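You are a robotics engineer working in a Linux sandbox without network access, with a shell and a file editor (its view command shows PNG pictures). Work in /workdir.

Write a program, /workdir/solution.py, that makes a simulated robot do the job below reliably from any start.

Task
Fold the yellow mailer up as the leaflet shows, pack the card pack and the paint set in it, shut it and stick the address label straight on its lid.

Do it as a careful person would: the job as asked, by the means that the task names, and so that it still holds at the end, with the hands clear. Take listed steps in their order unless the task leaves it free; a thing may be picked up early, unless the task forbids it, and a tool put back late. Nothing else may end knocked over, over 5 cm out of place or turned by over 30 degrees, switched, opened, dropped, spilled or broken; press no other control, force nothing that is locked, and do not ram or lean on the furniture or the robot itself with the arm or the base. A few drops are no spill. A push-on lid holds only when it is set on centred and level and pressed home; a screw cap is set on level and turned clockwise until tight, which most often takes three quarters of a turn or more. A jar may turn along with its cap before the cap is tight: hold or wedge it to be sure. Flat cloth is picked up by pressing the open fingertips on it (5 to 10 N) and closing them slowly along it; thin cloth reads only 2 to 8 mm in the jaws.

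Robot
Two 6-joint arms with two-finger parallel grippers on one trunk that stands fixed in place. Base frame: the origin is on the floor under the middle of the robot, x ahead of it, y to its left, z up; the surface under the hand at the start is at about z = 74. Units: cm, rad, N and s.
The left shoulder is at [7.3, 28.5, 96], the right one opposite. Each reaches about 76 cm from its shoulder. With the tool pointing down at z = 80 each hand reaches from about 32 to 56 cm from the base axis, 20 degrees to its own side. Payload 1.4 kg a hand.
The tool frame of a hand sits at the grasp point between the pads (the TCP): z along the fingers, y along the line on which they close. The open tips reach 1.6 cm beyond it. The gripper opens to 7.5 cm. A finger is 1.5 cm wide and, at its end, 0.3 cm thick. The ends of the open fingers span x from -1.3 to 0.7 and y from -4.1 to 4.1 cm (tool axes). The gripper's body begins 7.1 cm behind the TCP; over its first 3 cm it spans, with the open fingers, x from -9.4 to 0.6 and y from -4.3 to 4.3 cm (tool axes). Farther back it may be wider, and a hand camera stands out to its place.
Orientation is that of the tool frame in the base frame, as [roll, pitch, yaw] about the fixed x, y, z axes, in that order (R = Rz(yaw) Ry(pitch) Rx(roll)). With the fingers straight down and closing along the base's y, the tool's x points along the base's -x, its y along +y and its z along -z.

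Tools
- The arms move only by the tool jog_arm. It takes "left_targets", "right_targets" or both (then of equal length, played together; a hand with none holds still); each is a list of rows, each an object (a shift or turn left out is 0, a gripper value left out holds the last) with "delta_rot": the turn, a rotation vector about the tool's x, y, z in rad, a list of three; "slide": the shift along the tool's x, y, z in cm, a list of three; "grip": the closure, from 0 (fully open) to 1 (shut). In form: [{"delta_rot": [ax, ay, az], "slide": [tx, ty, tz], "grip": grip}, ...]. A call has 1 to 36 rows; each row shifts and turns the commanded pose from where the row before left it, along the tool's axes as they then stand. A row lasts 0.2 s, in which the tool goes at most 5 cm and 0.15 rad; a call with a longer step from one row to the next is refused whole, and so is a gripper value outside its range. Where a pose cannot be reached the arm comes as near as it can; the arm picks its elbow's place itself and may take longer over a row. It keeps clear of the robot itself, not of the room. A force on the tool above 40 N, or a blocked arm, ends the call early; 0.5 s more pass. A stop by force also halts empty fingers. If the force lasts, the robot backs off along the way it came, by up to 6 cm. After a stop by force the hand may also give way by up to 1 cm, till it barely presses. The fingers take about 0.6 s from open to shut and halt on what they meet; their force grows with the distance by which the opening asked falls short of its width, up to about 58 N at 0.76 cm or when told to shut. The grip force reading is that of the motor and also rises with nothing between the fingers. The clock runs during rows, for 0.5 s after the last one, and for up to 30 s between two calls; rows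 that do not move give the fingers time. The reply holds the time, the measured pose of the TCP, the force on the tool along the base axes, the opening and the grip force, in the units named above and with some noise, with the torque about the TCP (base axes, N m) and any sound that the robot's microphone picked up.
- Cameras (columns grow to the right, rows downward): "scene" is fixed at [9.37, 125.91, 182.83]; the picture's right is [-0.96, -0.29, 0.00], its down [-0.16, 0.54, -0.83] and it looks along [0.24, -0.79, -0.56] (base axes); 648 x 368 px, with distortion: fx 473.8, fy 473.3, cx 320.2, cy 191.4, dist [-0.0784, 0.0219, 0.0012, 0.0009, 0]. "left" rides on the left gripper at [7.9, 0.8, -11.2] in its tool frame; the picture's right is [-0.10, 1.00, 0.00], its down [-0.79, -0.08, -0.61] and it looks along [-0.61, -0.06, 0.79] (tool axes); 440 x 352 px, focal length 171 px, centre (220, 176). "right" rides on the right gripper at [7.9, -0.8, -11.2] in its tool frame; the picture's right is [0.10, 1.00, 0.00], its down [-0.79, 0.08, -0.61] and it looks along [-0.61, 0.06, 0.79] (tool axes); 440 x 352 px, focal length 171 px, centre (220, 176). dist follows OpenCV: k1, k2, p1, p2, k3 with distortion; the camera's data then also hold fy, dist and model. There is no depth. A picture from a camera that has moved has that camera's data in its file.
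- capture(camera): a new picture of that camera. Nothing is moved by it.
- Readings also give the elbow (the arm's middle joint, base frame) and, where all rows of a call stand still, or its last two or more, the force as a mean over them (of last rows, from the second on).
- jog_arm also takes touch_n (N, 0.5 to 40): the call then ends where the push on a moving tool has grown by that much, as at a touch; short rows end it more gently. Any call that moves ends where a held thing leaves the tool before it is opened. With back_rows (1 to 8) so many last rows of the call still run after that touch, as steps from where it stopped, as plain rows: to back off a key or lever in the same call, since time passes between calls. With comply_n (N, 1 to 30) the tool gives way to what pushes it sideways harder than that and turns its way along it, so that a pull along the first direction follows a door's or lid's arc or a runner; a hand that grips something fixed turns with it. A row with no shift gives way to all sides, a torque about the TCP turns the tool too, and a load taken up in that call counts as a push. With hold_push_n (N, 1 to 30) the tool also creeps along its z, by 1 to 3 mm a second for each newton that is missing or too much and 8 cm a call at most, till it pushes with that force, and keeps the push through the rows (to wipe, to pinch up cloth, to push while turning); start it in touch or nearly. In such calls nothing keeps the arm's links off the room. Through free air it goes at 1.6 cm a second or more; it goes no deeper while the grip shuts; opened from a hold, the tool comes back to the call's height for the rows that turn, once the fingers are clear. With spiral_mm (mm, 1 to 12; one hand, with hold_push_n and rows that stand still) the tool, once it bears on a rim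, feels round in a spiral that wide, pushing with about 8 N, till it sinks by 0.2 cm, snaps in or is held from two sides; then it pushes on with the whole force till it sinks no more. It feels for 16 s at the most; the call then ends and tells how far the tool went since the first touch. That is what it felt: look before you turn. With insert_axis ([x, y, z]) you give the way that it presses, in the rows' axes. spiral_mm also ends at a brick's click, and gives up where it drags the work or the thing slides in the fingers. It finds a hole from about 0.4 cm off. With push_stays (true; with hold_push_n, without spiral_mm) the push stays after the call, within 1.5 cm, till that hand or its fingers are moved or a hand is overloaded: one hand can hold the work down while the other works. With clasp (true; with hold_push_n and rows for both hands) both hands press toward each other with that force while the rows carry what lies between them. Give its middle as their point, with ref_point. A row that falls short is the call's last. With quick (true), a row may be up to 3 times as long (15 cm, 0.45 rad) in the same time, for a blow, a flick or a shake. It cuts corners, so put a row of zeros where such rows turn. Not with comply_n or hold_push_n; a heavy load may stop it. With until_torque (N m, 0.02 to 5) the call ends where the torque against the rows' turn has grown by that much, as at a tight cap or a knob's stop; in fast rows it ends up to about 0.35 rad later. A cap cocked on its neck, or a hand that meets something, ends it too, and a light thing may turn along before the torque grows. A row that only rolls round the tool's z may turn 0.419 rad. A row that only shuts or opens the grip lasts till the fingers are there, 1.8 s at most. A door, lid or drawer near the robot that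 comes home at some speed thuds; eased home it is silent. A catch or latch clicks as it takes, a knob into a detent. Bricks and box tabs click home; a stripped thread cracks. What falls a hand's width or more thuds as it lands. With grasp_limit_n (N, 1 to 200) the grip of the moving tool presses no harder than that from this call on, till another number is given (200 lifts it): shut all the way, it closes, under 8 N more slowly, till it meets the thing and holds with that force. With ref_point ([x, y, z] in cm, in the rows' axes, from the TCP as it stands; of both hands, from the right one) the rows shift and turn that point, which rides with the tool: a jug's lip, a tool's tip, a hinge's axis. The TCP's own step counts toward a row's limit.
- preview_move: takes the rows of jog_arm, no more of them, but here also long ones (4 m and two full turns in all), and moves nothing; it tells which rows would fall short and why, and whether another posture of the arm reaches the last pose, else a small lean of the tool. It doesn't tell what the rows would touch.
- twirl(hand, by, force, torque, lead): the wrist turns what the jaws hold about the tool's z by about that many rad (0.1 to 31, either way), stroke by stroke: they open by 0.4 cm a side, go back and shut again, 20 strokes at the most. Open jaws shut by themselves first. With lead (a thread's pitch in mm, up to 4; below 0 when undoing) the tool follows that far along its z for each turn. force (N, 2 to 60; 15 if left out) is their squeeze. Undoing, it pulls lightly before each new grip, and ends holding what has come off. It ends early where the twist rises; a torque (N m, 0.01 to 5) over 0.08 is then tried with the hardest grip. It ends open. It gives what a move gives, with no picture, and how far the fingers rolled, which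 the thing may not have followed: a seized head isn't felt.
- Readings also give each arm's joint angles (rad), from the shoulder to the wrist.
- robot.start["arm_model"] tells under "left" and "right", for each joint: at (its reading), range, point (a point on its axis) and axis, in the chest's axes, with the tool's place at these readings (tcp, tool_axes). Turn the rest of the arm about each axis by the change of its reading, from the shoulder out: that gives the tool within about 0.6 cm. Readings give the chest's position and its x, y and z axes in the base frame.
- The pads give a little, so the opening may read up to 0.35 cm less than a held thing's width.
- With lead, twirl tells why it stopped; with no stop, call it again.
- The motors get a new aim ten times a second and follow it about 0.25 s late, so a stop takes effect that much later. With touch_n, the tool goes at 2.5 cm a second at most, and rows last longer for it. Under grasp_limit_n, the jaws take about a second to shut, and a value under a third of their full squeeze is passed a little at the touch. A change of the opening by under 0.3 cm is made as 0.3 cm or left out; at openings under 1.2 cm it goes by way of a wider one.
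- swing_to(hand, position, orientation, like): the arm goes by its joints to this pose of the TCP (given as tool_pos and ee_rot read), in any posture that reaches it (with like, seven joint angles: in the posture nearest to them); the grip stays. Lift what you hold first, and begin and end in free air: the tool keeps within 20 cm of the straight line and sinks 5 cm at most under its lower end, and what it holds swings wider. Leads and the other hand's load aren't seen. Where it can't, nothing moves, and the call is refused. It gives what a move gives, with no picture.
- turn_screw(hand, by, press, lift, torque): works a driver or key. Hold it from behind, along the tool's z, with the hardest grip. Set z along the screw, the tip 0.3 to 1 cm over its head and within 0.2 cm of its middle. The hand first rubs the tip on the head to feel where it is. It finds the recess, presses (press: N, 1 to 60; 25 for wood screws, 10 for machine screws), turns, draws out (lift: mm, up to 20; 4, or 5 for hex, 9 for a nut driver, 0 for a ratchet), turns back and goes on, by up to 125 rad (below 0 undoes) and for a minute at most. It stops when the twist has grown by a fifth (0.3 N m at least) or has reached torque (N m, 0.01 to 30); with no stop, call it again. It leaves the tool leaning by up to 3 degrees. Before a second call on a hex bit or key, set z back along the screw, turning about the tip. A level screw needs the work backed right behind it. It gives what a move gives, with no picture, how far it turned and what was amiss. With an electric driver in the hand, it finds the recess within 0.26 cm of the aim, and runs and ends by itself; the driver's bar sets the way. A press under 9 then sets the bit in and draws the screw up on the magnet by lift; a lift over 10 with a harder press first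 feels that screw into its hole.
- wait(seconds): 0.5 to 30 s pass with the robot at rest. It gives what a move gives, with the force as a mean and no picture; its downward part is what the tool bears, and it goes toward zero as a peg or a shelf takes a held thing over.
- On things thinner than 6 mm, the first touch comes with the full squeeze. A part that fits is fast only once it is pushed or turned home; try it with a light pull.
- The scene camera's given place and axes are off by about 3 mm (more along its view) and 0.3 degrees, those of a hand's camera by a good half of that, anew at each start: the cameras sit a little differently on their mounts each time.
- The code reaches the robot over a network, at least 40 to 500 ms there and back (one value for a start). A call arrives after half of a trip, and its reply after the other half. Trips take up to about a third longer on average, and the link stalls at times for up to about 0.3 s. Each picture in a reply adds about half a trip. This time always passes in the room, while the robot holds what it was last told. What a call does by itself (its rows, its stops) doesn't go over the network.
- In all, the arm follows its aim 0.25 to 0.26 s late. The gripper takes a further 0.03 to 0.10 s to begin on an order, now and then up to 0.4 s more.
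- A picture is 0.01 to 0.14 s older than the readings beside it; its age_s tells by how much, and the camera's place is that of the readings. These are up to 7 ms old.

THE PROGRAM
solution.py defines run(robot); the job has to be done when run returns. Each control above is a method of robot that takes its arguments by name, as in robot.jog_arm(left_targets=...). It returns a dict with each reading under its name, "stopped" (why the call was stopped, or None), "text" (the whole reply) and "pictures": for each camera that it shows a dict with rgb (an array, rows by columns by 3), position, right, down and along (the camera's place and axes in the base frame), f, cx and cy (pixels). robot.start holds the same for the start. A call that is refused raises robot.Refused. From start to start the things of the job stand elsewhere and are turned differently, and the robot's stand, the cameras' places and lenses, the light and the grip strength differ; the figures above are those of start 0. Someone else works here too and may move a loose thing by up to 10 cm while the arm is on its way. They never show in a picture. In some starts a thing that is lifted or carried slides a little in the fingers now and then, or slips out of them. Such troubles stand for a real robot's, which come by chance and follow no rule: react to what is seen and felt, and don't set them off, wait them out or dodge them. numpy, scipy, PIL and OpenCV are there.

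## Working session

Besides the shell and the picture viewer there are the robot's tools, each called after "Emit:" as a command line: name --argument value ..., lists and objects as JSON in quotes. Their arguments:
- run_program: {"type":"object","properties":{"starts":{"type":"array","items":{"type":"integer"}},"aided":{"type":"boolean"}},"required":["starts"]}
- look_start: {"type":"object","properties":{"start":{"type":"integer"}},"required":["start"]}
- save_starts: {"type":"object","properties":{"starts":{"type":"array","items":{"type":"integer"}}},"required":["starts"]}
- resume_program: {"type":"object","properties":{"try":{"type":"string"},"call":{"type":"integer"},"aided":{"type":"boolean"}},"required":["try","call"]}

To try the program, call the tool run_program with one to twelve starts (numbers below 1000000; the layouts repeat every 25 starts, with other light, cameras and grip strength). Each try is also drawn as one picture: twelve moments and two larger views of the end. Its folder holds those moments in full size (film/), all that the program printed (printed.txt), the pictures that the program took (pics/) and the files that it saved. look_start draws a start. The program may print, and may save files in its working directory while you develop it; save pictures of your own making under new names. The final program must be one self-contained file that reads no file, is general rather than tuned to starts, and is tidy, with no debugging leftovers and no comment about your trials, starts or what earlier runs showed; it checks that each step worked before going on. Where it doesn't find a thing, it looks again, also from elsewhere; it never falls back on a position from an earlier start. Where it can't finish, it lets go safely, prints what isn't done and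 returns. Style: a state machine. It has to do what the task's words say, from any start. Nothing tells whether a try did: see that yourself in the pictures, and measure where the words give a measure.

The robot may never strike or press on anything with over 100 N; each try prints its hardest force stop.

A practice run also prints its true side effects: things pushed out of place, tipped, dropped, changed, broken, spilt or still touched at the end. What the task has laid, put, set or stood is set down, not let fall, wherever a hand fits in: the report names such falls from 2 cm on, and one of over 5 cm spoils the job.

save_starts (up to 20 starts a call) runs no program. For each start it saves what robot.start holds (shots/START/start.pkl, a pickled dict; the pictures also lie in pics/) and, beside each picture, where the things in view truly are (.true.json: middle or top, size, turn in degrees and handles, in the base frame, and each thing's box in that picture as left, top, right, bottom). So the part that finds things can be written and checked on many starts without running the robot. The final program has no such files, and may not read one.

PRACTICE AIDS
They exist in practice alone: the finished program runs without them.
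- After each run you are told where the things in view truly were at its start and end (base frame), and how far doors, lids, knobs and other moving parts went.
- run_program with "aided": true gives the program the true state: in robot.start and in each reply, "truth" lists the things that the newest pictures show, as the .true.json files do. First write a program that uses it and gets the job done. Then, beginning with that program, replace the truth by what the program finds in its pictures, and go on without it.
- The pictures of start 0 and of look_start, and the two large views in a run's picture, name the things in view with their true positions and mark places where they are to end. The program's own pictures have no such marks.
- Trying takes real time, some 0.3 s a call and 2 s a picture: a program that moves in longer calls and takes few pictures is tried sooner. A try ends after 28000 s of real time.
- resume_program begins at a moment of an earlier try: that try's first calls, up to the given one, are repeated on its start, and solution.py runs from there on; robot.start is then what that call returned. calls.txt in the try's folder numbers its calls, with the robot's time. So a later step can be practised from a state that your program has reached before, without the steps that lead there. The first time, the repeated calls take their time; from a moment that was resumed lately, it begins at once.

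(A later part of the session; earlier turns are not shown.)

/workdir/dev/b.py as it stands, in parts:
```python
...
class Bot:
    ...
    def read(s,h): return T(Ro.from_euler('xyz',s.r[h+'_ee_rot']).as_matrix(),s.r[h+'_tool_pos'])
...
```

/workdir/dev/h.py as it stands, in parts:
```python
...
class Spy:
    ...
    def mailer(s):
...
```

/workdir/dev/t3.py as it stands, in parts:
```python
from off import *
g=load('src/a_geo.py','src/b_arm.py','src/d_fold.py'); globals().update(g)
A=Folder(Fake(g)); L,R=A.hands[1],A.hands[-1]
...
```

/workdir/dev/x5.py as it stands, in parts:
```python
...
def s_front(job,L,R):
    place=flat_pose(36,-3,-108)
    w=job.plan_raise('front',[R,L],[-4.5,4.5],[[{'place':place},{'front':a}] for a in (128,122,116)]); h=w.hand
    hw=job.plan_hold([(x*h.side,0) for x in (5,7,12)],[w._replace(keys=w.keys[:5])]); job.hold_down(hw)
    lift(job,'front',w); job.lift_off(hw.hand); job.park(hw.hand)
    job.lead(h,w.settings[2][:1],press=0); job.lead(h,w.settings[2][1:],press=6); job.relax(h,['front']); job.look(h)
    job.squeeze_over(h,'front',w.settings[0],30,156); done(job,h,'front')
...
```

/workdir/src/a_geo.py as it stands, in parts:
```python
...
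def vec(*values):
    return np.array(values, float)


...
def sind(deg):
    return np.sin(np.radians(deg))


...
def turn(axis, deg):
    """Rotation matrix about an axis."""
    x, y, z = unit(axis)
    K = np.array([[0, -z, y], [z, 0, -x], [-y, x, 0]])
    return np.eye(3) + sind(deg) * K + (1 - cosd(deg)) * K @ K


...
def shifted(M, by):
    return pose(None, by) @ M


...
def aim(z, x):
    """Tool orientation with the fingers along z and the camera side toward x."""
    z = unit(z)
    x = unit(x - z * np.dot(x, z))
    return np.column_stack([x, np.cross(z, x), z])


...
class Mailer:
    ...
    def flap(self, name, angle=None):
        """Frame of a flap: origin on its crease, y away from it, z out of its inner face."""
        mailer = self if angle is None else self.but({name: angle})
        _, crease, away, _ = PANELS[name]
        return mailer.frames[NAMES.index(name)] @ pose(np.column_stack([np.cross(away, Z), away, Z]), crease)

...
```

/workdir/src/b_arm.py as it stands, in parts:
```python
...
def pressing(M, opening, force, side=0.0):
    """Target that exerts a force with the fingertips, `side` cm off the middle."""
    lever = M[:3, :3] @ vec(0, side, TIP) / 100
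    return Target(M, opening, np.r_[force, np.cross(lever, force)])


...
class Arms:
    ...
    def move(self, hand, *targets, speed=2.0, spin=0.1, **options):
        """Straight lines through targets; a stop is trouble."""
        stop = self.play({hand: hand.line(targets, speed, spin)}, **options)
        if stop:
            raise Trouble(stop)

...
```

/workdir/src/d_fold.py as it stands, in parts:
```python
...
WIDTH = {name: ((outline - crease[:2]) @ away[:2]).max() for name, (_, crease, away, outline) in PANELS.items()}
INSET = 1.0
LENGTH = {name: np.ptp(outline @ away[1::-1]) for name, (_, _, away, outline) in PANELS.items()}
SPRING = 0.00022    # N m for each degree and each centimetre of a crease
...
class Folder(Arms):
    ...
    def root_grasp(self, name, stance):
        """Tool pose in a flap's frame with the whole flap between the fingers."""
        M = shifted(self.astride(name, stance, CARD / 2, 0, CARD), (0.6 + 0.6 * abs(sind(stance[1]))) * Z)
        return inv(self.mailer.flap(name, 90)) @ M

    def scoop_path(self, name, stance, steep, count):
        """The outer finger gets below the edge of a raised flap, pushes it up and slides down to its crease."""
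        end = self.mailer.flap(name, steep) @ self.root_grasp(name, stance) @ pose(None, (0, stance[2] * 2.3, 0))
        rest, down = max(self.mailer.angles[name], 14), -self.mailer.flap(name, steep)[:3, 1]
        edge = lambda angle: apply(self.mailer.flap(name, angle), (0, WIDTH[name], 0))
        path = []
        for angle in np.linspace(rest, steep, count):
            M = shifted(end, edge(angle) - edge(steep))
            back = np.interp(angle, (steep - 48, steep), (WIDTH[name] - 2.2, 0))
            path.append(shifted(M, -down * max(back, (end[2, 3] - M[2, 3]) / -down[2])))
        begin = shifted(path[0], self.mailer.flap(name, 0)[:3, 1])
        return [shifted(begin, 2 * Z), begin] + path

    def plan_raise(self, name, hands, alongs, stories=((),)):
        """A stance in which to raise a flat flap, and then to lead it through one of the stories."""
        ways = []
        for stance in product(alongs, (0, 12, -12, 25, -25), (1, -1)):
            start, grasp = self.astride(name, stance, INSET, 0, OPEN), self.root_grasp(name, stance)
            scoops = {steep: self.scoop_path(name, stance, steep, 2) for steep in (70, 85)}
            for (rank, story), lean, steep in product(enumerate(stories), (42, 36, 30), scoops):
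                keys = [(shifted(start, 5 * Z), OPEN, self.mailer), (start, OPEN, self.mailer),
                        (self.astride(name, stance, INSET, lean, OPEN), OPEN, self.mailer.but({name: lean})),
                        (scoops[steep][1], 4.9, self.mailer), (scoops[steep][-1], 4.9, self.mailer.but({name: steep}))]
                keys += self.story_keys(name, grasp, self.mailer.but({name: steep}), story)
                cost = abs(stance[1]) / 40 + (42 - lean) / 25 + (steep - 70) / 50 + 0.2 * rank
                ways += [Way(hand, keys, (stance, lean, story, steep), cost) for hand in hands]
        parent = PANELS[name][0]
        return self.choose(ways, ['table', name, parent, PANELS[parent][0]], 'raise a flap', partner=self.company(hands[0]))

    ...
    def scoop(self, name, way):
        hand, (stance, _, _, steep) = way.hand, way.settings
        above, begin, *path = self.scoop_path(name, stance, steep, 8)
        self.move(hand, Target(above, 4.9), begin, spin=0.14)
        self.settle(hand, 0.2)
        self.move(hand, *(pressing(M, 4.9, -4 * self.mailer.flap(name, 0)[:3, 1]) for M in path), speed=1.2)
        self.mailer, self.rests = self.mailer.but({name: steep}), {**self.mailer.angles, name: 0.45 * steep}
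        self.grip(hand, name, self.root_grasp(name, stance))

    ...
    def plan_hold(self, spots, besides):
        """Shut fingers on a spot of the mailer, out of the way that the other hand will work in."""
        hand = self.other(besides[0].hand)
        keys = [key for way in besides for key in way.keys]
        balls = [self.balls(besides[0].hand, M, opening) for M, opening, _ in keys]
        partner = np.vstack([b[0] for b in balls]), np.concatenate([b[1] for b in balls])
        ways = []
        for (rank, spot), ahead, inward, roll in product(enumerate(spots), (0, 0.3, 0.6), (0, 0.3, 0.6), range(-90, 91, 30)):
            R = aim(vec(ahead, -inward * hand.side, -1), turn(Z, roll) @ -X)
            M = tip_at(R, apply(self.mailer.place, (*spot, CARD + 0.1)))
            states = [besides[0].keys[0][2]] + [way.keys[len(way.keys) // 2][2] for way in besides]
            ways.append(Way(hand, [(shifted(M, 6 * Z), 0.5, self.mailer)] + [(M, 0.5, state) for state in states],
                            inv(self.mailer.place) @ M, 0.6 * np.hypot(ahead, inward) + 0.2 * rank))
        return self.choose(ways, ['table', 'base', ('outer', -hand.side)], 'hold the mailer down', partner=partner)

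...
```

Emit:
run_program --starts '[1,26]' --aided true

```text
start 1: the program ran to its end; ended at 42 s after 30 calls; force stops 0; side effects: parcel front is still touched; parcel left side is still touched; picture: runs/027_start1/film.png
truly, at the start (base frame, cm): yellow mailer middle [36.7, 1.4, 74.1], turned -88.0 degrees; card pack middle [44.5, -31.8, 76.0], turned -172.0 degrees; yellow mailer inside top [37.1, 1.4, 74.3], turned -88.0 degrees; paint set middle [45.1, -41.8, 76.0], turned -179.0 degrees; address label middle [42.7, 30.3, 81.5], turned -73.0 degrees; yellow mailer left front ear middle [27.6, 12.8, 74.1], turned to -0.0 degrees (shut 90.0, open 0.0); yellow mailer left outer wall middle [36.4, 13.8, 74.1], turned to -0.0 degrees (shut 90.0, open 0.0); yellow mailer left wall top middle [36.3, 17.2, 74.1], turned to 0.0 degrees (shut 90.0, open 0.0); yellow mailer front wall middle [27.8, 1.2, 74.1], turned to 0.0 degrees (shut 90.0, open 0.0); yellow mailer left inner wall middle [36.2, 20.5, 74.1], turned to 0.0 degrees (shut 90.0, open 0.0); yellow mailer left back ear middle [45.2, 13.3, 74.1], turned to 0.0 degrees (shut 90.0, open 0.0); yellow mailer back wall middle [45.7, 1.7, 74.1], turned to -0.0 degrees (shut 90.0, open 0.0); yellow mailer right inner wall middle [37.2, -17.7, 74.1], turned to 0.0 degrees (shut 90.0, open 0.0); yellow mailer right wall top middle [37.1, -14.3, 74.1], turned to 0.0 degrees (shut 90.0, open 0.0); yellow mailer right front ear middle [28.2, -10.4, 74.1], turned to -0.0 degrees (shut 90.0, open 0.0); yellow mailer right outer wall middle [37.1, -11.0, 74.1], turned to -0.0 degrees (shut 90.0, open 0.0)
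truly, at the end (base frame, cm): yellow mailer middle [40.7, 2.2, 74.1], turned -74.0 degrees; card pack middle [44.5, -31.8, 76.0], turned -172.0 degrees; yellow mailer inside top [41.0, 2.3, 74.3], turned -74.0 degrees; paint set middle [45.1, -41.8, 76.0], turned -179.0 degrees; address label middle [42.7, 30.3, 81.5], turned -73.0 degrees; yellow mailer left outer wall middle [37.3, 14.1, 74.1], turned to -0.1 degrees (shut 90.0, open 0.0); yellow mailer left wall top middle [36.4, 17.4, 74.1], turned to 0.6 degrees (shut 90.0, open 0.0); yellow mailer front wall middle [32.1, -0.2, 74.6], turned to 7.8 degrees (shut 90.0, open 0.0); yellow mailer left inner wall middle [35.5, 20.6, 74.2], turned to -0.0 degrees (shut 90.0, open 0.0); yellow mailer left front ear middle [29.0, 11.0, 74.5], turned to 0.0 degrees (shut 90.0, open 0.0); yellow mailer right front ear middle [35.3, -11.4, 74.5], turned to -0.0 degrees (shut 90.0, open 0.0); yellow mailer left back ear middle [46.0, 15.7, 74.2], turned to 0.1 degrees (shut 90.0, open 0.0); yellow mailer right outer wall middle [44.0, -9.8, 74.2], turned to 0.3 degrees (shut 90.0, open 0.0); yellow mailer back wall middle [49.3, 4.6, 74.2], turned to 0.0 degrees (shut 90.0, open 0.0); yellow mailer right wall top middle [44.9, -13.0, 74.2], turned to -0.0 degrees (shut 90.0, open 0.0); yellow mailer left lid wing middle [55.0, 17.1, 74.2], turned to 0.1 degrees (shut 90.0, open 0.0)
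truly, parts that move: yellow mailer left front ear turns from 90 (shut) to 0 (open) degrees: -0 at the start, -0 to -0 on the way, 0 at the end; yellow mailer left outer wall turns from 90 (shut) to 0 (open) degrees: -0 at the start, -0.1 to -0 on the way, -0.1 at the end; yellow mailer left wall top turns from 90 (shut) to 0 (open) degrees: 0 at the start, 0 to 0.6 on the way, 0.6 at the end; yellow mailer front wall turns from 90 (shut) to 0 (open) degrees: 0 at the start, 0 to 44.1 on the way, 7.8 at the end; yellow mailer left inner wall turns from 90 (shut) to 0 (open) degrees: 0 at the start, 0 to 0 on the way, -0 at the end; yellow mailer left back ear turns from 90 (shut) to 0 (open) degrees: 0 at the start, 0 to 0.1 on the way, 0.1 at the end; yellow mailer back wall turns from 90 (shut) to 0 (open) degrees: -0 at the start, -0 to -0 on the way, 0 at the end; yellow mailer right inner wall turns from 90 (shut) to 0 (open) degrees: 0 at the start, 0 to 0 on the way, 0 at the end

start 26: the program ran to its end; ended at 34 s after 21 calls; force stops 0; side effects: parcel is still touched; parcel right inner is still touched; picture: runs/027_start26/film.png
truly, at the start (base frame, cm): yellow mailer middle [36.7, 1.4, 74.1], turned -88.0 degrees; card pack middle [44.5, -31.8, 76.0], turned -172.0 degrees; yellow mailer inside top [37.1, 1.4, 74.3], turned -88.0 degrees; paint set middle [45.1, -41.8, 76.0], turned -179.0 degrees; address label middle [42.7, 30.3, 81.5], turned -73.0 degrees; yellow mailer right inner wall middle [37.2, -17.7, 74.1], turned to 0.0 degrees (shut 90.0, open 0.0); yellow mailer front wall middle [27.8, 1.2, 74.1], turned to 0.0 degrees (shut 90.0, open 0.0); yellow mailer left front ear middle [27.6, 12.8, 74.1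], turned to -0.0 degrees (shut 90.0, open 0.0); yellow mailer left outer wall middle [36.4, 13.8, 74.1], turned to -0.0 degrees (shut 90.0, open 0.0); yellow mailer right wall top middle [37.1, -14.3, 74.1], turned to 0.0 degrees (shut 90.0, open 0.0); yellow mailer left wall top middle [36.3, 17.2, 74.1], turned to 0.0 degrees (shut 90.0, open 0.0); yellow mailer right outer wall middle [37.1, -11.0, 74.1], turned to -0.0 degrees (shut 90.0, open 0.0); yellow mailer right front ear middle [28.2, -10.4, 74.1], turned to -0.0 degrees (shut 90.0, open 0.0); yellow mailer left inner wall middle [36.2, 20.5, 74.1], turned to 0.0 degrees (shut 90.0, open 0.0); yellow mailer back wall middle [45.7, 1.7, 74.1], turned to -0.0 degrees (shut 90.0, open 0.0); yellow mailer left back ear middle [45.2, 13.3, 74.1], turned to 0.0 degrees (shut 90.0, open 0.0)
truly, at the end (base frame, cm): yellow mailer middle [36.9, 1.5, 74.1], turned -89.0 degrees; card pack middle [44.5, -31.8, 76.0], turned -172.0 degrees; yellow mailer inside top [37.3, 1.5, 74.3], turned -89.0 degrees; paint set middle [45.1, -41.8, 76.0], turned -179.0 degrees; address label middle [42.7, 30.3, 81.5], turned -73.0 degrees; yellow mailer right inner wall middle [37.2, -17.6, 74.8], turned to 14.3 degrees (shut 90.0, open 0.0); yellow mailer left outer wall middle [36.7, 13.9, 74.2], turned to 0.2 degrees (shut 90.0, open 0.0); yellow mailer right wall top middle [37.2, -14.3, 74.1], turned to -2.1 degrees (shut 90.0, open 0.0); yellow mailer left wall top middle [36.6, 17.2, 74.2], turned to -0.0 degrees (shut 90.0, open 0.0); yellow mailer left front ear middle [27.9, 12.9, 74.2], turned to 0.0 degrees (shut 90.0, open 0.0); yellow mailer right outer wall middle [37.1, -10.9, 74.2], turned to 0.0 degrees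 (shut 90.0, open 0.0); yellow mailer left back ear middle [45.5, 13.2, 74.2], turned to 0.1 degrees (shut 90.0, open 0.0); yellow mailer front wall middle [28.0, 1.3, 74.2], turned to 0.3 degrees (shut 90.0, open 0.0); yellow mailer left inner wall middle [36.6, 20.6, 74.2], turned to -0.0 degrees (shut 90.0, open 0.0); yellow mailer right front ear middle [28.3, -10.3, 74.2], turned to -0.0 degrees (shut 90.0, open 0.0); yellow mailer back wall middle [45.9, 1.6, 74.2], turned to 0.0 degrees (shut 90.0, open 0.0)
truly, parts that move: yellow mailer right inner wall turns from 90 (shut) to 0 (open) degrees: 0 at the start, -0.2 to 45.5 on the way, 14.3 at the end; yellow mailer front wall turns from 90 (shut) to 0 (open) degrees: 0 at the start, 0 to 0.3 on the way, 0.3 at the end; yellow mailer left front ear turns from 90 (shut) to 0 (open) degrees: -0 at the start, -0 to -0 on the way, 0 at the end; yellow mailer left outer wall turns from 90 (shut) to 0 (open) degrees: -0 at the start, -0 to 0.2 on the way, 0.2 at the end; yellow mailer right wall top turns from 90 (shut) to 0 (open) degrees: 0 at the start, -2.2 to 0.9 on the way, -2.1 at the end; yellow mailer left wall top turns from 90 (shut) to 0 (open) degrees: 0 at the start, 0 to 0 on the way, -0 at the end; yellow mailer right outer wall turns from 90 (shut) to 0 (open) degrees: -0 at the start, -0.1 to 0.2 on the way, 0 at the end; yellow mailer right front ear turns from 90 (shut) to 0 (open) degrees: -0 at the start, -0 to -0 on the way, -0 at the end
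```

```bash
cd /workdir; cat runs/027_start1/out.txt runs/027_start26/out.txt | cut -c1-200
```

```text
 > raise a flap right ((-4.5, 0, -1), 30, (, fr=128), 85) ease [4.5 4.1 3.8 3.1 3.2 3.2 3.2 3.2 3.2]
 > hold the mailer down left xy -12.5 0.0 yaw -92 tilt 17 ease [2.3 2.  2. ]
#1 4s r [30.9 -6.4 19.5] m[0.02 -0.12 0.02] 0.3° F [-0 2 1] o7.50 
#2 6s l [-11.9 -0.1 6.5] m[0.05 -0.07 0.14] 0.4° F [1 -0 1] o0.57 
#4 8s l [-11.9 -0.1 0.7] m[0.05 -0.14 0.25] 0.0° F [1 0 21] o0.53 
#5 11s r [4.6 -8.9 5.7] m[0.05 -0.25 0.43] 0.3° F [3 -1 0] o7.50 
#7 12s r [4.5 -8.6 1 ] m[0.02 0.01 0.17] 0.4° F [2 -0 2] o7.50 
#8 13s r [4.6 -8.6 0.8] m[0.1 0.05 -0.02] 0.1° F [0 1 0] o7.50 
#9 15s r [4.6 -8.8 0.1] m[0.14 -0.18 0.02] 0.7° F [-0 4 18] o7.45 
#10 16s r [4.7 -8.6 0.1] m[0.17 -0.14 0.01] 0.8° F [-0 1 18] o6.75 
#12 20s r [4.8 -8.3 2 ] m[0.31 -0.82 0.22] 1.8° F [2 -4 18] o5.89 fr=34 
#13 21s r [4.7 -8.8 2.8] m[0.21 -0.12 -0.33] 0.4° F [-3 2 -2] o7.48 fr=10 
 flip True 10.0
#15 22s r [4.7 -8.8 0.5] m[0.19 -0.12 -0.25] 0.6° F [0 -0 0] o7.48 
#16 23s r [4.6 -8.9 0.6] m[0.09 -0.22 -0.19] 0.5° F [-1 1 -0] o7.48 
#17 24s r [4.3 -8.5 0.9] m[-0.18 0.14 0.07] 0.4° F [1 -0 -0] o7.48 
#18 25s r [4.5 -8.7 0.7] m[-0 -0 -0.08] 0.3° F [-2 1 -1] o7.48 
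#19 27s r [4.3 -8.8 0.1] m[-0.17 -0.19 0.01] 1.3° F [2 1 16] o7.43 
#20 28s r [4.4 -8.4 0.1] m[-0.06 -0.05 -0 ] 0.7° F [0 -1 15] o6.64 
#22 32s r [4.5 -8.3 2 ] m[0.02 -0.93 0.23] 1.5° F [4 -5 17] o5.66 fr=44 
#23 33s r [4.5 -8.3 3.1] m[-0.04 0.33 -0.01] 0.5° F [-2 2 -2] o7.49 fr=16 
 flip True 15.6
== CK 24 flipped t=33 fr=16
#25 35s r [4.3 -10.3 1.4] m[-0.18 0.04 0.32] 0.8° F [3 -1 2] o6.08 
#26 36s r [4.6 -10.4 1 ] m[0.13 -0.04 -0.05] 0.3° F [2 -2 0] o5.10 
#27 38s r [6.3 -5.1 1.1] m[1.84 -1.39 -0.03] 4.7° F [4 -6 1] o4.84 |box -0.4 3.2 -0.1 11° t0 
#28 39s r [6.2 -6.6 1.3] m[1.67 -0.67 0.36] 3.9° F [2 -0 2] o0.62 fr=10 |box -0.6 3.8 -0.1 13° t0 
TROUBLE the flap is not between the fingers
 > raise a flap right ((2, 12, 1), 42, (Ri=126, Ro=45 Ri=81, Ro=88 Ri=38), 70) ease [5.3 3.6 3.1 3.5 3.5 3.5 3.5 2.7 3.5 3.5 3.5]
 > roll a side wall right (0, 0, 1) ease [6.7 5.4 7.5 6.2 5.6 4.5]
 > hold the mailer down left xy -7.8 -0.7 yaw -38 tilt 40 ease [1.7 2.9 2.9 2.9]
#1 6s r [30.9 -6.3 19.5] m[0.03 -0 0.05] 0.3° F [-1 3 2] o7.50 
#2 9s l [-7 -0.1 6.4] m[-0.04 -0.12 -0.03] 0.2° F [1 1 -1] o0.42 
#4 12s l [-6.8 -0.3 0.6] m[0.2 -0.35 0.2 ] 1.2° F [-5 -5 26] o0.32 
#5 14s r [18.8 -1.8 5.1] m[-0.11 0.17 -0.3 ] 0.3° F [0 0 1] o7.50 
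#7 15s r [18.8 -1.9 0.8] m[-0.08 0.07 -0.12] 0.2° F [-2 1 1] o7.50 
#8 16s r [18.9 -2.1 0.8] m[0.06 -0.11 -0.09] 0.5° F [-1 1 -0] o7.50 
#9 16s r [18.9 -2.2 0.7] m[0.06 -0.16 -0.18] 0.2° F [-1 2 -0] o7.50 
#10 17s r [18.9 -2.1 0.9] m[0.02 -0.11 -0 ] 0.2° F [0 -1 0] o7.50 
#11 19s r [18.9 -2.1 0.2] m[0.07 -0.14 0.03] 1.0° F [-2 1 16] o7.46 
#12 20s r [18.8 -2.2 0.2] m[0.22 -0.19 -0.01] 1.1° F [1 -1 15] o6.98 
#14 25s r [18.2 -2.2 2.6] m[0.96 -0.19 0.32] 2.0° F [3 1 14] o5.78 Ri=46 
#15 26s r [19 -2.1 3.2] m[0.12 -0.14 -0.01] 0.4° F [-2 2 -1] o7.49 Ri=18 
 flip True 17.7
== CK 16 flipped t=26 Ri=18
#17 28s r [20.3 -2.2 1.9] m[-0.01 -0.19 0.01] 0.5° F [-1 1 1] o5.10 
#18 30s r [19.6 -2.1 0.7] m[5.26 -0.1 -1.22] 12.1° F [16 -3 4] o4.93 Ri=12 Rr=-2 
#19 32s r [20.5 -2.4 0.7] m[4.03 -0.37 -0.36] 9.1° F [13 -3 14] o2.56 Ri=14 
TROUBLE the flap is not between the fingers
```

```bash
cd /workdir; python3 - <<'EOF'
s=open('src/d_fold.py').read()
old=s[s.index("        path = []\n        for angle in np.linspace(rest, steep, count):"):s.index("    def plan_raise")]
new='''        path = []
        for angle in np.linspace(rest, steep, count):
            back = np.interp(angle, (steep - 22, steep), (WIDTH[name] - 1.5, 0))
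            path.append(shifted(end, edge(angle) - edge(steep) - back * down))
        begin = shifted(path[0], self.mailer.flap(name, 0)[:3, 1])
        return [shifted(begin, 2 * Z), begin] + path

'''
s=s.replace(old,new)
s=s.replace("self.scoop_path(name, stance, steep, 8)","self.scoop_path(name, stance, steep, 12)")
s=s.replace('''        self.move(hand, *(pressing(M, 4.9, -4 * self.mailer.flap(name, 0)[:3, 1]) for M in path), speed=1.2)
''','''        targets = [pressing(M, 4.9, -4 * self.mailer.flap(name, 0)[:3, 1]) for M in path]
        for i in range(0, 12, 3):
            self.move(hand, *targets[i:i + 3], speed=1.2)
''')
open('src/d_fold.py','w').write(s)
EOF
dev/mk dev/x5.py; cd dev; VAR=1 ./o x5.py
```

```text
 > raise a flap right ((2, 12, 1), 42, (Ri=126, Ro=45 Ri=81, Ro=88 Ri=38), 70) ease [5.5 3.6 3.1 3.5 3.5 3.5 3.5 2.8 3.5 3.5 3.5]
 > roll a side wall right (0, 0, 1) ease [6.7 5.4 7.5 6.2 5.6 4.5]
 > hold the mailer down left xy -7.8 -0.7 yaw -38 tilt 40 ease [1.7 2.9 2.9 2.9]
 flip False 0.0
 => lifted Ro=44 Ri=61 [36.7  1.4] -88
 > roll a side wall right (0, 0, 1) ease [7.  5.7 7.4 6.2 5.6 4.5]
 => rolled Ro=44 Ri=61 [36.7  1.4] -88
cpu 3.203319549560547
```

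Emit:
run_program --starts '[1,26]' --aided true

```text
start 1: the program ran to its end; ended at 45 s after 33 calls; force stops 0; side effects: parcel front is still touched; parcel left side is still touched; picture: runs/028_start1/film.png
truly, at the start (base frame, cm): yellow mailer middle [36.7, 1.4, 74.1], turned -88.0 degrees; card pack middle [44.5, -31.8, 76.0], turned -172.0 degrees; yellow mailer inside top [37.1, 1.4, 74.3], turned -88.0 degrees; paint set middle [45.1, -41.8, 76.0], turned -179.0 degrees; address label middle [42.7, 30.3, 81.5], turned -73.0 degrees; yellow mailer left front ear middle [27.6, 12.8, 74.1], turned to -0.0 degrees (shut 90.0, open 0.0); yellow mailer left outer wall middle [36.4, 13.8, 74.1], turned to -0.0 degrees (shut 90.0, open 0.0); yellow mailer left wall top middle [36.3, 17.2, 74.1], turned to 0.0 degrees (shut 90.0, open 0.0); yellow mailer front wall middle [27.8, 1.2, 74.1], turned to 0.0 degrees (shut 90.0, open 0.0); yellow mailer left inner wall middle [36.2, 20.5, 74.1], turned to 0.0 degrees (shut 90.0, open 0.0); yellow mailer left back ear middle [45.2, 13.3, 74.1], turned to 0.0 degrees (shut 90.0, open 0.0); yellow mailer back wall middle [45.7, 1.7, 74.1], turned to -0.0 degrees (shut 90.0, open 0.0); yellow mailer right inner wall middle [37.2, -17.7, 74.1], turned to 0.0 degrees (shut 90.0, open 0.0); yellow mailer right wall top middle [37.1, -14.3, 74.1], turned to 0.0 degrees (shut 90.0, open 0.0); yellow mailer right front ear middle [28.2, -10.4, 74.1], turned to -0.0 degrees (shut 90.0, open 0.0); yellow mailer right outer wall middle [37.1, -11.0, 74.1], turned to -0.0 degrees (shut 90.0, open 0.0)
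truly, at the end (base frame, cm): yellow mailer middle [40.5, 2.1, 74.1], turned -75.0 degrees; card pack middle [44.5, -31.8, 76.0], turned -172.0 degrees; yellow mailer inside top [40.9, 2.2, 74.3], turned -75.0 degrees; paint set middle [45.1, -41.8, 76.0], turned -179.0 degrees; address label middle [42.7, 30.3, 81.5], turned -73.0 degrees; yellow mailer left outer wall middle [37.3, 14.1, 74.1], turned to -0.1 degrees (shut 90.0, open 0.0); yellow mailer left wall top middle [36.4, 17.3, 74.1], turned to 0.6 degrees (shut 90.0, open 0.0); yellow mailer front wall middle [31.9, -0.3, 74.5], turned to 7.1 degrees (shut 90.0, open 0.0); yellow mailer left inner wall middle [35.5, 20.5, 74.2], turned to -0.0 degrees (shut 90.0, open 0.0); yellow mailer left front ear middle [29.0, 11.0, 74.5], turned to 0.0 degrees (shut 90.0, open 0.0); yellow mailer right front ear middle [35.1, -11.4, 74.5], turned to -0.0 degrees (shut 90.0, open 0.0); yellow mailer left back ear middle [46.0, 15.6, 74.2], turned to 1.3 degrees (shut 90.0, open 0.0); yellow mailer right outer wall middle [43.8, -9.9, 74.2], turned to 0.4 degrees (shut 90.0, open 0.0); yellow mailer back wall middle [49.2, 4.5, 74.2], turned to 0.0 degrees (shut 90.0, open 0.0); yellow mailer right wall top middle [44.7, -13.1, 74.2], turned to -0.0 degrees (shut 90.0, open 0.0); yellow mailer left lid wing middle [55.0, 16.9, 74.2], turned to 1.3 degrees (shut 90.0, open 0.0)
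truly, parts that move: yellow mailer left front ear turns from 90 (shut) to 0 (open) degrees: -0 at the start, -0 to -0 on the way, 0 at the end; yellow mailer left outer wall turns from 90 (shut) to 0 (open) degrees: -0 at the start, -0.1 to 2.2 on the way, -0.1 at the end; yellow mailer left wall top turns from 90 (shut) to 0 (open) degrees: 0 at the start, 0 to 0.6 on the way, 0.6 at the end; yellow mailer front wall turns from 90 (shut) to 0 (open) degrees: 0 at the start, 0 to 45 on the way, 7.1 at the end; yellow mailer left inner wall turns from 90 (shut) to 0 (open) degrees: 0 at the start, 0 to 0 on the way, -0 at the end; yellow mailer left back ear turns from 90 (shut) to 0 (open) degrees: 0 at the start, 0 to 2.2 on the way, 1.3 at the end; yellow mailer back wall turns from 90 (shut) to 0 (open) degrees: -0 at the start, -0 to 0.1 on the way, 0 at the end; yellow mailer right inner wall turns from 90 (shut) to 0 (open) degrees: 0 at the start, 0 to 0 on the way, -0 at the end

start 26: the program ran to its end; ended at 65 s after 42 calls; force stops 0; side effects: none; picture: runs/028_start26/film.png
truly, at the start (base frame, cm): yellow mailer middle [36.7, 1.4, 74.1], turned -88.0 degrees; card pack middle [44.5, -31.8, 76.0], turned -172.0 degrees; yellow mailer inside top [37.1, 1.4, 74.3], turned -88.0 degrees; paint set middle [45.1, -41.8, 76.0], turned -179.0 degrees; address label middle [42.7, 30.3, 81.5], turned -73.0 degrees; yellow mailer right inner wall middle [37.2, -17.7, 74.1], turned to 0.0 degrees (shut 90.0, open 0.0); yellow mailer front wall middle [27.8, 1.2, 74.1], turned to 0.0 degrees (shut 90.0, open 0.0); yellow mailer left front ear middle [27.6, 12.8, 74.1], turned to -0.0 degrees (shut 90.0, open 0.0); yellow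 mailer left outer wall middle [36.4, 13.8, 74.1], turned to -0.0 degrees (shut 90.0, open 0.0); yellow mailer right wall top middle [37.1, -14.3, 74.1], turned to 0.0 degrees (shut 90.0, open 0.0); yellow mailer left wall top middle [36.3, 17.2, 74.1], turned to 0.0 degrees (shut 90.0, open 0.0); yellow mailer right outer wall middle [37.1, -11.0, 74.1], turned to -0.0 degrees (shut 90.0, open 0.0); yellow mailer right front ear middle [28.2, -10.4, 74.1], turned to -0.0 degrees (shut 90.0, open 0.0); yellow mailer left inner wall middle [36.2, 20.5, 74.1], turned to 0.0 degrees (shut 90.0, open 0.0); yellow mailer back wall middle [45.7, 1.7, 74.1], turned to -0.0 degrees (shut 90.0, open 0.0); yellow mailer left back ear middle [45.2, 13.3, 74.1], turned to 0.0 degrees (shut 90.0, open 0.0)
truly, at the end (base frame, cm): yellow mailer middle [37.0, 1.1, 74.1], turned -89.0 degrees; card pack middle [44.5, -31.8, 76.0], turned -172.0 degrees; yellow mailer inside top [37.4, 1.1, 74.3], turned -89.0 degrees; paint set middle [45.1, -41.8, 76.0], turned -179.0 degrees; address label middle [42.7, 30.3, 81.5], turned -73.0 degrees; yellow mailer right inner wall middle [37.3, -9.9, 81.4], turned to 20.1 degrees (shut 90.0, open 0.0); yellow mailer right wall top middle [37.3, -12.2, 79.0], turned to 67.8 degrees (shut 90.0, open 0.0); yellow mailer left outer wall middle [36.7, 13.5, 74.2], turned to 0.5 degrees (shut 90.0, open 0.0); yellow mailer right outer wall middle [37.3, -10.3, 76.4], turned to 47.4 degrees (shut 90.0, open 0.0); yellow mailer left wall top middle [36.6, 16.9, 74.2], turned to -0.0 degrees (shut 90.0, open 0.0); yellow mailer left front ear middle [27.9, 12.5, 74.2], turned to 1.3 degrees (shut 90.0, open 0.0); yellow mailer left back ear middle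 [45.6, 12.9, 74.2], turned to 1.3 degrees (shut 90.0, open 0.0); yellow mailer left inner wall middle [36.6, 20.2, 74.2], turned to -0.0 degrees (shut 90.0, open 0.0); yellow mailer front wall middle [28.1, 0.9, 74.2], turned to 0.0 degrees (shut 90.0, open 0.0); yellow mailer right front ear middle [28.5, -10.7, 74.2], turned to 0.0 degrees (shut 90.0, open 0.0); yellow mailer right back ear middle [46.1, -10.3, 74.2], turned to 0.0 degrees (shut 90.0, open 0.0)
truly, parts that move: yellow mailer right inner wall turns from 90 (shut) to 0 (open) degrees: 0 at the start, -0.2 to 44.9 on the way, 20.1 at the end; yellow mailer front wall turns from 90 (shut) to 0 (open) degrees: 0 at the start, 0 to 0 on the way, 0 at the end; yellow mailer left front ear turns from 90 (shut) to 0 (open) degrees: -0 at the start, -0 to 1.4 on the way, 1.3 at the end; yellow mailer left outer wall turns from 90 (shut) to 0 (open) degrees: -0 at the start, -0 to 2 on the way, 0.5 at the end; yellow mailer right wall top turns from 90 (shut) to 0 (open) degrees: 0 at the start, -1.3 to 118.8 on the way, 67.8 at the end; yellow mailer left wall top turns from 90 (shut) to 0 (open) degrees: 0 at the start, 0 to 0 on the way, -0 at the end; yellow mailer right outer wall turns from 90 (shut) to 0 (open) degrees: -0 at the start, -0.1 to 93.5 on the way, 47.4 at the end; yellow mailer right front ear turns from 90 (shut) to 0 (open) degrees: -0 at the start, -0 to -0 on the way, 0 at the end
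```

```bash
cd /workdir; for r in runs/028_start1 runs/028_start26; do sed -n '/flipped/,$p' $r/out.txt | cut -c1-200; echo; done
```

```text
== CK 26 flipped t=35 fr=16
#27 37s r [4.5 -10.4 1.3] m[0.05 -0.03 -0 ] 0.3° F [2 -2 0] o5.12 
#28 38s r [4.5 -8.3 2.7] m[-0 0.54 0.23] 1.9° F [-1 -1 -1] o4.84 fr=26 |box -0.1 0.3 0.0 1° t0 
#29 39s r [4.5 -7.4 4.2] m[0.03 0.21 0.11] 1.3° F [0 -4 -2] o4.84 Lo=2 fr=38 Lbe=2 |box -0.1 0.5 0.3 2° t2 
#30 40s r [5 -6.2 4.6] m[0.47 -0.26 0.09] 1.0° F [4 -7 0] o4.84 fr=43 |box 0.0 1.3 0.3 4° t2 
#31 42s r [6.2 -5.2 1.4] m[1.71 -1.54 0.31] 4.9° F [3 -6 2] o4.86 Lo=-0 fr=15 |box -0.4 3.0 -0.1 11° t0 
#32 44s r [5.9 -7 1.2] m[1.36 -1.02 0.26] 3.5° F [1 0 0] o0.00 fr=7 |box -0.6 3.7 -0.1 13° t0 
TROUBLE the flap is not between the fingers

== CK 13 flipped t=23 Ri=17
#14 25s r [20.3 -2.1 2 ] m[-0.14 -0.05 -0.01] 0.2° F [0 0 0] o5.10 
#15 26s r [18.5 -2 3.1] m[-0.62 0.03 0.14] 1.6° F [1 -0 -2] o4.82 Ri=28 Rr=5 
#16 27s r [17.4 -2 4.4] m[-0.86 0.05 0.19] 2.1° F [2 -1 -1] o4.82 Ri=32 Rr=7 Ro=6 
#17 28s r [15.8 -1.9 4.3] m[-0.83 0.09 0.45] 2.4° F [3 -1 2] o4.82 Ri=40 Rr=10 
#18 30s r [13.8 -1.9 2.2] m[-0.52 0.07 0.35] 1.5° F [2 -1 2] o4.82 Rr=11 Ro=11 
#19 31s r [15.9 -1.9 1.3] m[-0.49 0.05 0.23] 1.5° F [-2 -0 0] o0.30 Ri=36 Rr=26 Ro=7 
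#21 36s r [15.3 -2 0.8] m[-0.22 0.01 -0.17] 0.7° F [3 -3 4] o0.26 Ri=29 Rr=97 Ro=-0 
#22 38s r [13.5 -2 5.2] m[-0.11 0.03 -0.57] 0.4° F [0 0 -3] o0.22 Ri=19 Rr=62 Ro=45 
#23 39s r [8.5 -2 7.3] m[-0.54 -0.03 -0.42] 1.5° F [5 -3 -2] o0.22 Ri=8 Rr=21 Lo=2 Ro=94 |box 0.1 -0.0 0.2 1° t1 
#24 41s r [13.4 -1.9 5.4] m[-0.53 0.11 -0.4 ] 0.9° F [-2 2 -2] o0.22 Rr=46 Ro=49 
#25 43s r [12.2 -3.9 12.2] m[-0.13 -0.42 -0.25] 0.5° F [1 0 -1] o2.96 Ri=15 Ro=44 
 => lifted Ro=44 Rr=46 Ri=15 [36.9  1.2] -89
== CK 26 lifted t=43 Ri=15 Rr=46 Ro=44
 > roll a side wall right (0, 0, 1) ease [6.9 5.6 7.4 6.2 5.6 4.5]
#27 47s r [20.3 -0.1 9.7] m[-0.04 -0.05 -0.12] 0.4° F [0 1 1] o5.76 
#29 49s r [15.5 -0.2 6.3] m[-0.05 -0.2 -0.38] 0.8° F [1 0 -1] o6.06 
#30 50s r [12 -0.1 6.4] m[0.07 -0.12 -0.47] 0.5° F [1 0 -2] o5.74 Rr=62 Ri=23 Ro=57 
#31 52s r [9.5 -0.2 5.8] m[0.13 -0.19 -0.36] 0.6° F [1 -0 1] o5.15 Rr=74 Ri=26 Ro=73 
#32 53s r [7.9 -0.2 4.7] m[0.25 -0.19 -0.27] 0.9° F [3 -2 2] o4.54 Rr=85 Ri=30 Ro=87 
#33 54s r [7.9 -0.2 4.3] m[0.11 -0.19 -0.1 ] 0.3° F [1 -2 2] o3.36 Rr=95 Ri=34 
#34 55s r [8.2 -0.1 3.7] m[0.11 -0.09 0.07] 0.1° F [0 -0 3] o2.53 Rr=110 Ri=37 Ro=89 
#35 56s r [8.6 -0.1 3.5] m[-0.03 -0.11 0.92] 0.5° F [-1 1 9] o1.98 Rr=117 
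#36 57s r [8.6 -0.1 3.5] m[-0.28 -0.13 1.13] 0.6° F [-1 2 10] o1.98 
#37 58s r [8.6 -0.1 3.5] m[-0.35 -0.13 1.15] 1.0° F [1 1 8] o1.90 
#38 59s r [8.6 -0.2 3.5] m[-0.34 -0.24 1.13] 1.2° F [0 1 21] o1.89 
#39 61s r [9.1 -0.2 2.2] m[0.17 -0.2 -0.12] 0.1° F [-0 -0 1] o7.49 Ro=54 Ri=20 Rr=68 
#40 62s r [9.1 -0.1 10.1] m[0.2 -0.12 -0.27] 0.8° F [1 -1 -2] o7.49 Ro=48 
#41 64s l [-7.1 -0.2 7.4] m[0.08 -0.04 0.04] 0.8° F [-0 -2 -2] o0.42 
 => rolled Ro=47 Rr=68 Ri=20 [37.   1.1] -89
== CK 42 rolled t=64 Ri=20 Rr=68 Ro=47
```

```bash
cd /workdir; python3 - <<'EOF'
s=open('src/d_fold.py').read()
old=s[s.index("        path = []\n        for angle in np.linspace(rest, steep, count):"):s.index("    def plan_raise")]
new='''        back = (WIDTH[name] - ROOT - 1.1) * down
        path = [shifted(end, edge(angle) - edge(steep) - back) for angle in np.linspace(rest, steep - 6, count)]
        begin = shifted(path[0], self.mailer.flap(name, 0)[:3, 1])
        return [shifted(begin, 2 * Z), begin] + path + [end]

'''
s=s.replace(old,new)
s=s.replace("self.scoop_path(name, stance, steep, 12)","self.scoop_path(name, stance, steep, 8)")
s=s.replace("-4 * self.mailer.flap(name, 0)[:3, 1]) for M in path]","-2.5 * self.mailer.flap(name, 0)[:3, 1]) for M in path]")
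s=s.replace("for i in range(0, 12, 3):","for i in range(0, 12, 4):")
s=s.replace("(0.6 + 0.6 * abs(sind(stance[1]))) * Z)","(ROOT + 0.6 * abs(sind(stance[1]))) * Z)")
s=s.replace("INSET = 1.0\n","INSET, ROOT = 1.0, 1.5\n")
s=s.replace("(0, 0.3, 0.6), (0, 0.3, 0.6), range(-90, 91, 30)):\n            R = aim(vec(ahead, -inward * hand.side, -1), turn(Z, roll) @ -X)\n            M = tip_at","(0, 0.3, 0.6), (0, 0.3, 0.6, 0.9), range(-90, 91, 30)):\n            R = aim(vec(ahead, -inward * hand.side, -1), turn(Z, roll) @ -X)\n            M = tip_at")
open('src/d_fold.py','w').write(s)
s=open('dev/x5.py').read()
s=s.replace("[(x*h.side,0) for x in (5,7,12)]","[(x*h.side,y) for x in (2,4,6) for y in (0,2)]")
open('dev/x5.py','w').write(s)
EOF
dev/mk dev/x5.py; cd dev; VAR=0 ./o x5.py | head -4
```

```text
 > raise a flap right ((-4.5, 0, -1), 30, (, fr=128), 85) ease [4.5 4.1 3.7 3.  3.7 3.7 3.7 3.7 3.7]
 > hold the mailer down left xy -7.1 2.0 yaw -74 tilt 42 ease [0.8 1.2 1.2]
 flip False 0.0
 => front fr=87 [36. -3.] -108
```

Emit:
run_program --starts '[1,26]' --aided true

```text
start 1: the program ran to its end; ended at 42 s after 30 calls; force stops 0; side effects: parcel is still touched; picture: runs/029_start1/film.png
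truly, at the start (base frame, cm): yellow mailer middle [36.7, 1.4, 74.1], turned -88.0 degrees; card pack middle [44.5, -31.8, 76.0], turned -172.0 degrees; yellow mailer inside top [37.1, 1.4, 74.3], turned -88.0 degrees; paint set middle [45.1, -41.8, 76.0], turned -179.0 degrees; address label middle [42.7, 30.3, 81.5], turned -73.0 degrees; yellow mailer left front ear middle [27.6, 12.8, 74.1], turned to -0.0 degrees (shut 90.0, open 0.0); yellow mailer left outer wall middle [36.4, 13.8, 74.1], turned to -0.0 degrees (shut 90.0, open 0.0); yellow mailer left wall top middle [36.3, 17.2, 74.1], turned to 0.0 degrees (shut 90.0, open 0.0); yellow mailer front wall middle [27.8, 1.2, 74.1], turned to 0.0 degrees (shut 90.0, open 0.0); yellow mailer left inner wall middle [36.2, 20.5, 74.1], turned to 0.0 degrees (shut 90.0, open 0.0); yellow mailer left back ear middle [45.2, 13.3, 74.1], turned to 0.0 degrees (shut 90.0, open 0.0); yellow mailer back wall middle [45.7, 1.7, 74.1], turned to -0.0 degrees (shut 90.0, open 0.0); yellow mailer right inner wall middle [37.2, -17.7, 74.1], turned to 0.0 degrees (shut 90.0, open 0.0); yellow mailer right wall top middle [37.1, -14.3, 74.1], turned to 0.0 degrees (shut 90.0, open 0.0); yellow mailer right front ear middle [28.2, -10.4, 74.1], turned to -0.0 degrees (shut 90.0, open 0.0); yellow mailer right outer wall middle [37.1, -11.0, 74.1], turned to -0.0 degrees (shut 90.0, open 0.0)
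truly, at the end (base frame, cm): yellow mailer middle [37.7, 1.1, 74.1], turned -83.0 degrees; card pack middle [44.5, -31.8, 76.0], turned -172.0 degrees; yellow mailer inside top [38.1, 1.1, 74.3], turned -83.0 degrees; paint set middle [45.1, -41.8, 76.0], turned -179.0 degrees; address label middle [42.7, 30.3, 81.5], turned -73.0 degrees; yellow mailer front wall middle [29.0, 0.0, 75.1], turned to 17.8 degrees (shut 90.0, open 0.0); yellow mailer left outer wall middle [36.3, 13.4, 74.1], turned to 0.0 degrees (shut 90.0, open 0.0); yellow mailer right front ear middle [30.4, -11.5, 75.0], turned to 0.0 degrees (shut 90.0, open 0.0); yellow mailer left back ear middle [45.1, 13.6, 74.2], turned to 0.0 degrees (shut 90.0, open 0.0); yellow mailer left wall top middle [35.9, 16.7, 74.2], turned to -0.0 degrees (shut 90.0, open 0.0); yellow mailer back wall middle [46.6, 2.1, 74.1], turned to 0.0 degrees (shut 90.0, open 0.0); yellow mailer left front ear middle [27.7, 11.6, 75.0], turned to 0.0 degrees (shut 90.0, open 0.0); yellow mailer right outer wall middle [39.1, -11.3, 74.2], turned to 0.2 degrees (shut 90.0, open 0.0); yellow mailer left inner wall middle [35.5, 20.0, 74.2], turned to -0.0 degrees (shut 90.0, open 0.0); yellow mailer right wall top middle [39.5, -14.6, 74.2], turned to -0.1 degrees (shut 90.0, open 0.0); yellow mailer left lid wing middle [54.2, 13.5, 74.2], turned to 0.0 degrees (shut 90.0, open 0.0)
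truly, parts that move: yellow mailer left front ear turns from 90 (shut) to 0 (open) degrees: -0 at the start, -0 to -0 on the way, 0 at the end; yellow mailer left outer wall turns from 90 (shut) to 0 (open) degrees: -0 at the start, -0 to -0 on the way, 0 at the end; yellow mailer left wall top turns from 90 (shut) to 0 (open) degrees: 0 at the start, 0 to 0 on the way, -0 at the end; yellow mailer front wall turns from 90 (shut) to 0 (open) degrees: 0 at the start, 0 to 44.5 on the way, 17.8 at the end; yellow mailer left inner wall turns from 90 (shut) to 0 (open) degrees: 0 at the start, 0 to 0 on the way, -0 at the end; yellow mailer left back ear turns from 90 (shut) to 0 (open) degrees: 0 at the start, 0 to 0 on the way, 0 at the end; yellow mailer back wall turns from 90 (shut) to 0 (open) degrees: -0 at the start, -0 to 0.1 on the way, 0 at the end; yellow mailer right inner wall turns from 90 (shut) to 0 (open) degrees: 0 at the start, 0 to 0 on the way, 0 at the end

start 26: the program ran to its end; ended at 73 s after 43 calls; force stops 0; side effects: none; picture: runs/029_start26/film.png
truly, at the start (base frame, cm): yellow mailer middle [36.7, 1.4, 74.1], turned -88.0 degrees; card pack middle [44.5, -31.8, 76.0], turned -172.0 degrees; yellow mailer inside top [37.1, 1.4, 74.3], turned -88.0 degrees; paint set middle [45.1, -41.8, 76.0], turned -179.0 degrees; address label middle [42.7, 30.3, 81.5], turned -73.0 degrees; yellow mailer right inner wall middle [37.2, -17.7, 74.1], turned to 0.0 degrees (shut 90.0, open 0.0); yellow mailer front wall middle [27.8, 1.2, 74.1], turned to 0.0 degrees (shut 90.0, open 0.0); yellow mailer left front ear middle [27.6, 12.8, 74.1], turned to -0.0 degrees (shut 90.0, open 0.0); yellow mailer left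 outer wall middle [36.4, 13.8, 74.1], turned to -0.0 degrees (shut 90.0, open 0.0); yellow mailer right wall top middle [37.1, -14.3, 74.1], turned to 0.0 degrees (shut 90.0, open 0.0); yellow mailer left wall top middle [36.3, 17.2, 74.1], turned to 0.0 degrees (shut 90.0, open 0.0); yellow mailer right outer wall middle [37.1, -11.0, 74.1], turned to -0.0 degrees (shut 90.0, open 0.0); yellow mailer right front ear middle [28.2, -10.4, 74.1], turned to -0.0 degrees (shut 90.0, open 0.0); yellow mailer left inner wall middle [36.2, 20.5, 74.1], turned to 0.0 degrees (shut 90.0, open 0.0); yellow mailer back wall middle [45.7, 1.7, 74.1], turned to -0.0 degrees (shut 90.0, open 0.0); yellow mailer left back ear middle [45.2, 13.3, 74.1], turned to 0.0 degrees (shut 90.0, open 0.0)
truly, at the end (base frame, cm): yellow mailer middle [36.3, 1.5, 74.2], turned -88.0 degrees; card pack middle [44.5, -31.8, 76.0], turned -172.0 degrees; yellow mailer inside top [36.7, 1.5, 74.3], turned -88.0 degrees; paint set middle [45.1, -41.8, 76.0], turned -179.0 degrees; address label middle [42.7, 30.3, 81.5], turned -73.0 degrees; yellow mailer right inner wall middle [36.6, -9.7, 80.9], turned to 89.4 degrees (shut 90.0, open 0.0); yellow mailer right wall top middle [36.7, -12.1, 79.0], turned to 10.8 degrees (shut 90.0, open 0.0); yellow mailer left outer wall middle [35.9, 13.9, 74.2], turned to 0.0 degrees (shut 90.0, open 0.0); yellow mailer right outer wall middle [36.6, -9.9, 76.4], turned to 48.1 degrees (shut 90.0, open 0.0); yellow mailer left wall top middle [35.8, 17.3, 74.2], turned to -0.0 degrees (shut 90.0, open 0.0); yellow mailer left front ear middle [27.1, 12.8, 74.2], turned to 1.2 degrees (shut 90.0, open 0.0); yellow mailer left back ear middle [44.8, 13.3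, 74.2], turned to 1.2 degrees (shut 90.0, open 0.0); yellow mailer left inner wall middle [35.7, 20.6, 74.2], turned to -0.0 degrees (shut 90.0, open 0.0); yellow mailer front wall middle [27.4, 1.2, 74.2], turned to 0.3 degrees (shut 90.0, open 0.0); yellow mailer right back ear middle [45.4, -9.9, 74.2], turned to 0.0 degrees (shut 90.0, open 0.0); yellow mailer back wall middle [45.2, 1.7, 74.2], turned to -0.2 degrees (shut 90.0, open 0.0)
truly, parts that move: yellow mailer right inner wall turns from 90 (shut) to 0 (open) degrees: 0 at the start, -0.1 to 154.6 on the way, 89.4 at the end; yellow mailer front wall turns from 90 (shut) to 0 (open) degrees: 0 at the start, 0 to 0.3 on the way, 0.3 at the end; yellow mailer left front ear turns from 90 (shut) to 0 (open) degrees: -0 at the start, -0 to 1.6 on the way, 1.2 at the end; yellow mailer left outer wall turns from 90 (shut) to 0 (open) degrees: -0 at the start, -0 to 2.2 on the way, 0 at the end; yellow mailer right wall top turns from 90 (shut) to 0 (open) degrees: 0 at the start, -0.8 to 25.4 on the way, 10.8 at the end; yellow mailer left wall top turns from 90 (shut) to 0 (open) degrees: 0 at the start, 0 to 0 on the way, -0 at the end; yellow mailer right outer wall turns from 90 (shut) to 0 (open) degrees: -0 at the start, -0.2 to 98.1 on the way, 48.1 at the end; yellow mailer right front ear turns from 90 (shut) to 0 (open) degrees: -0 at the start, -0 to 0.9 on the way, 0.9 at the end
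```

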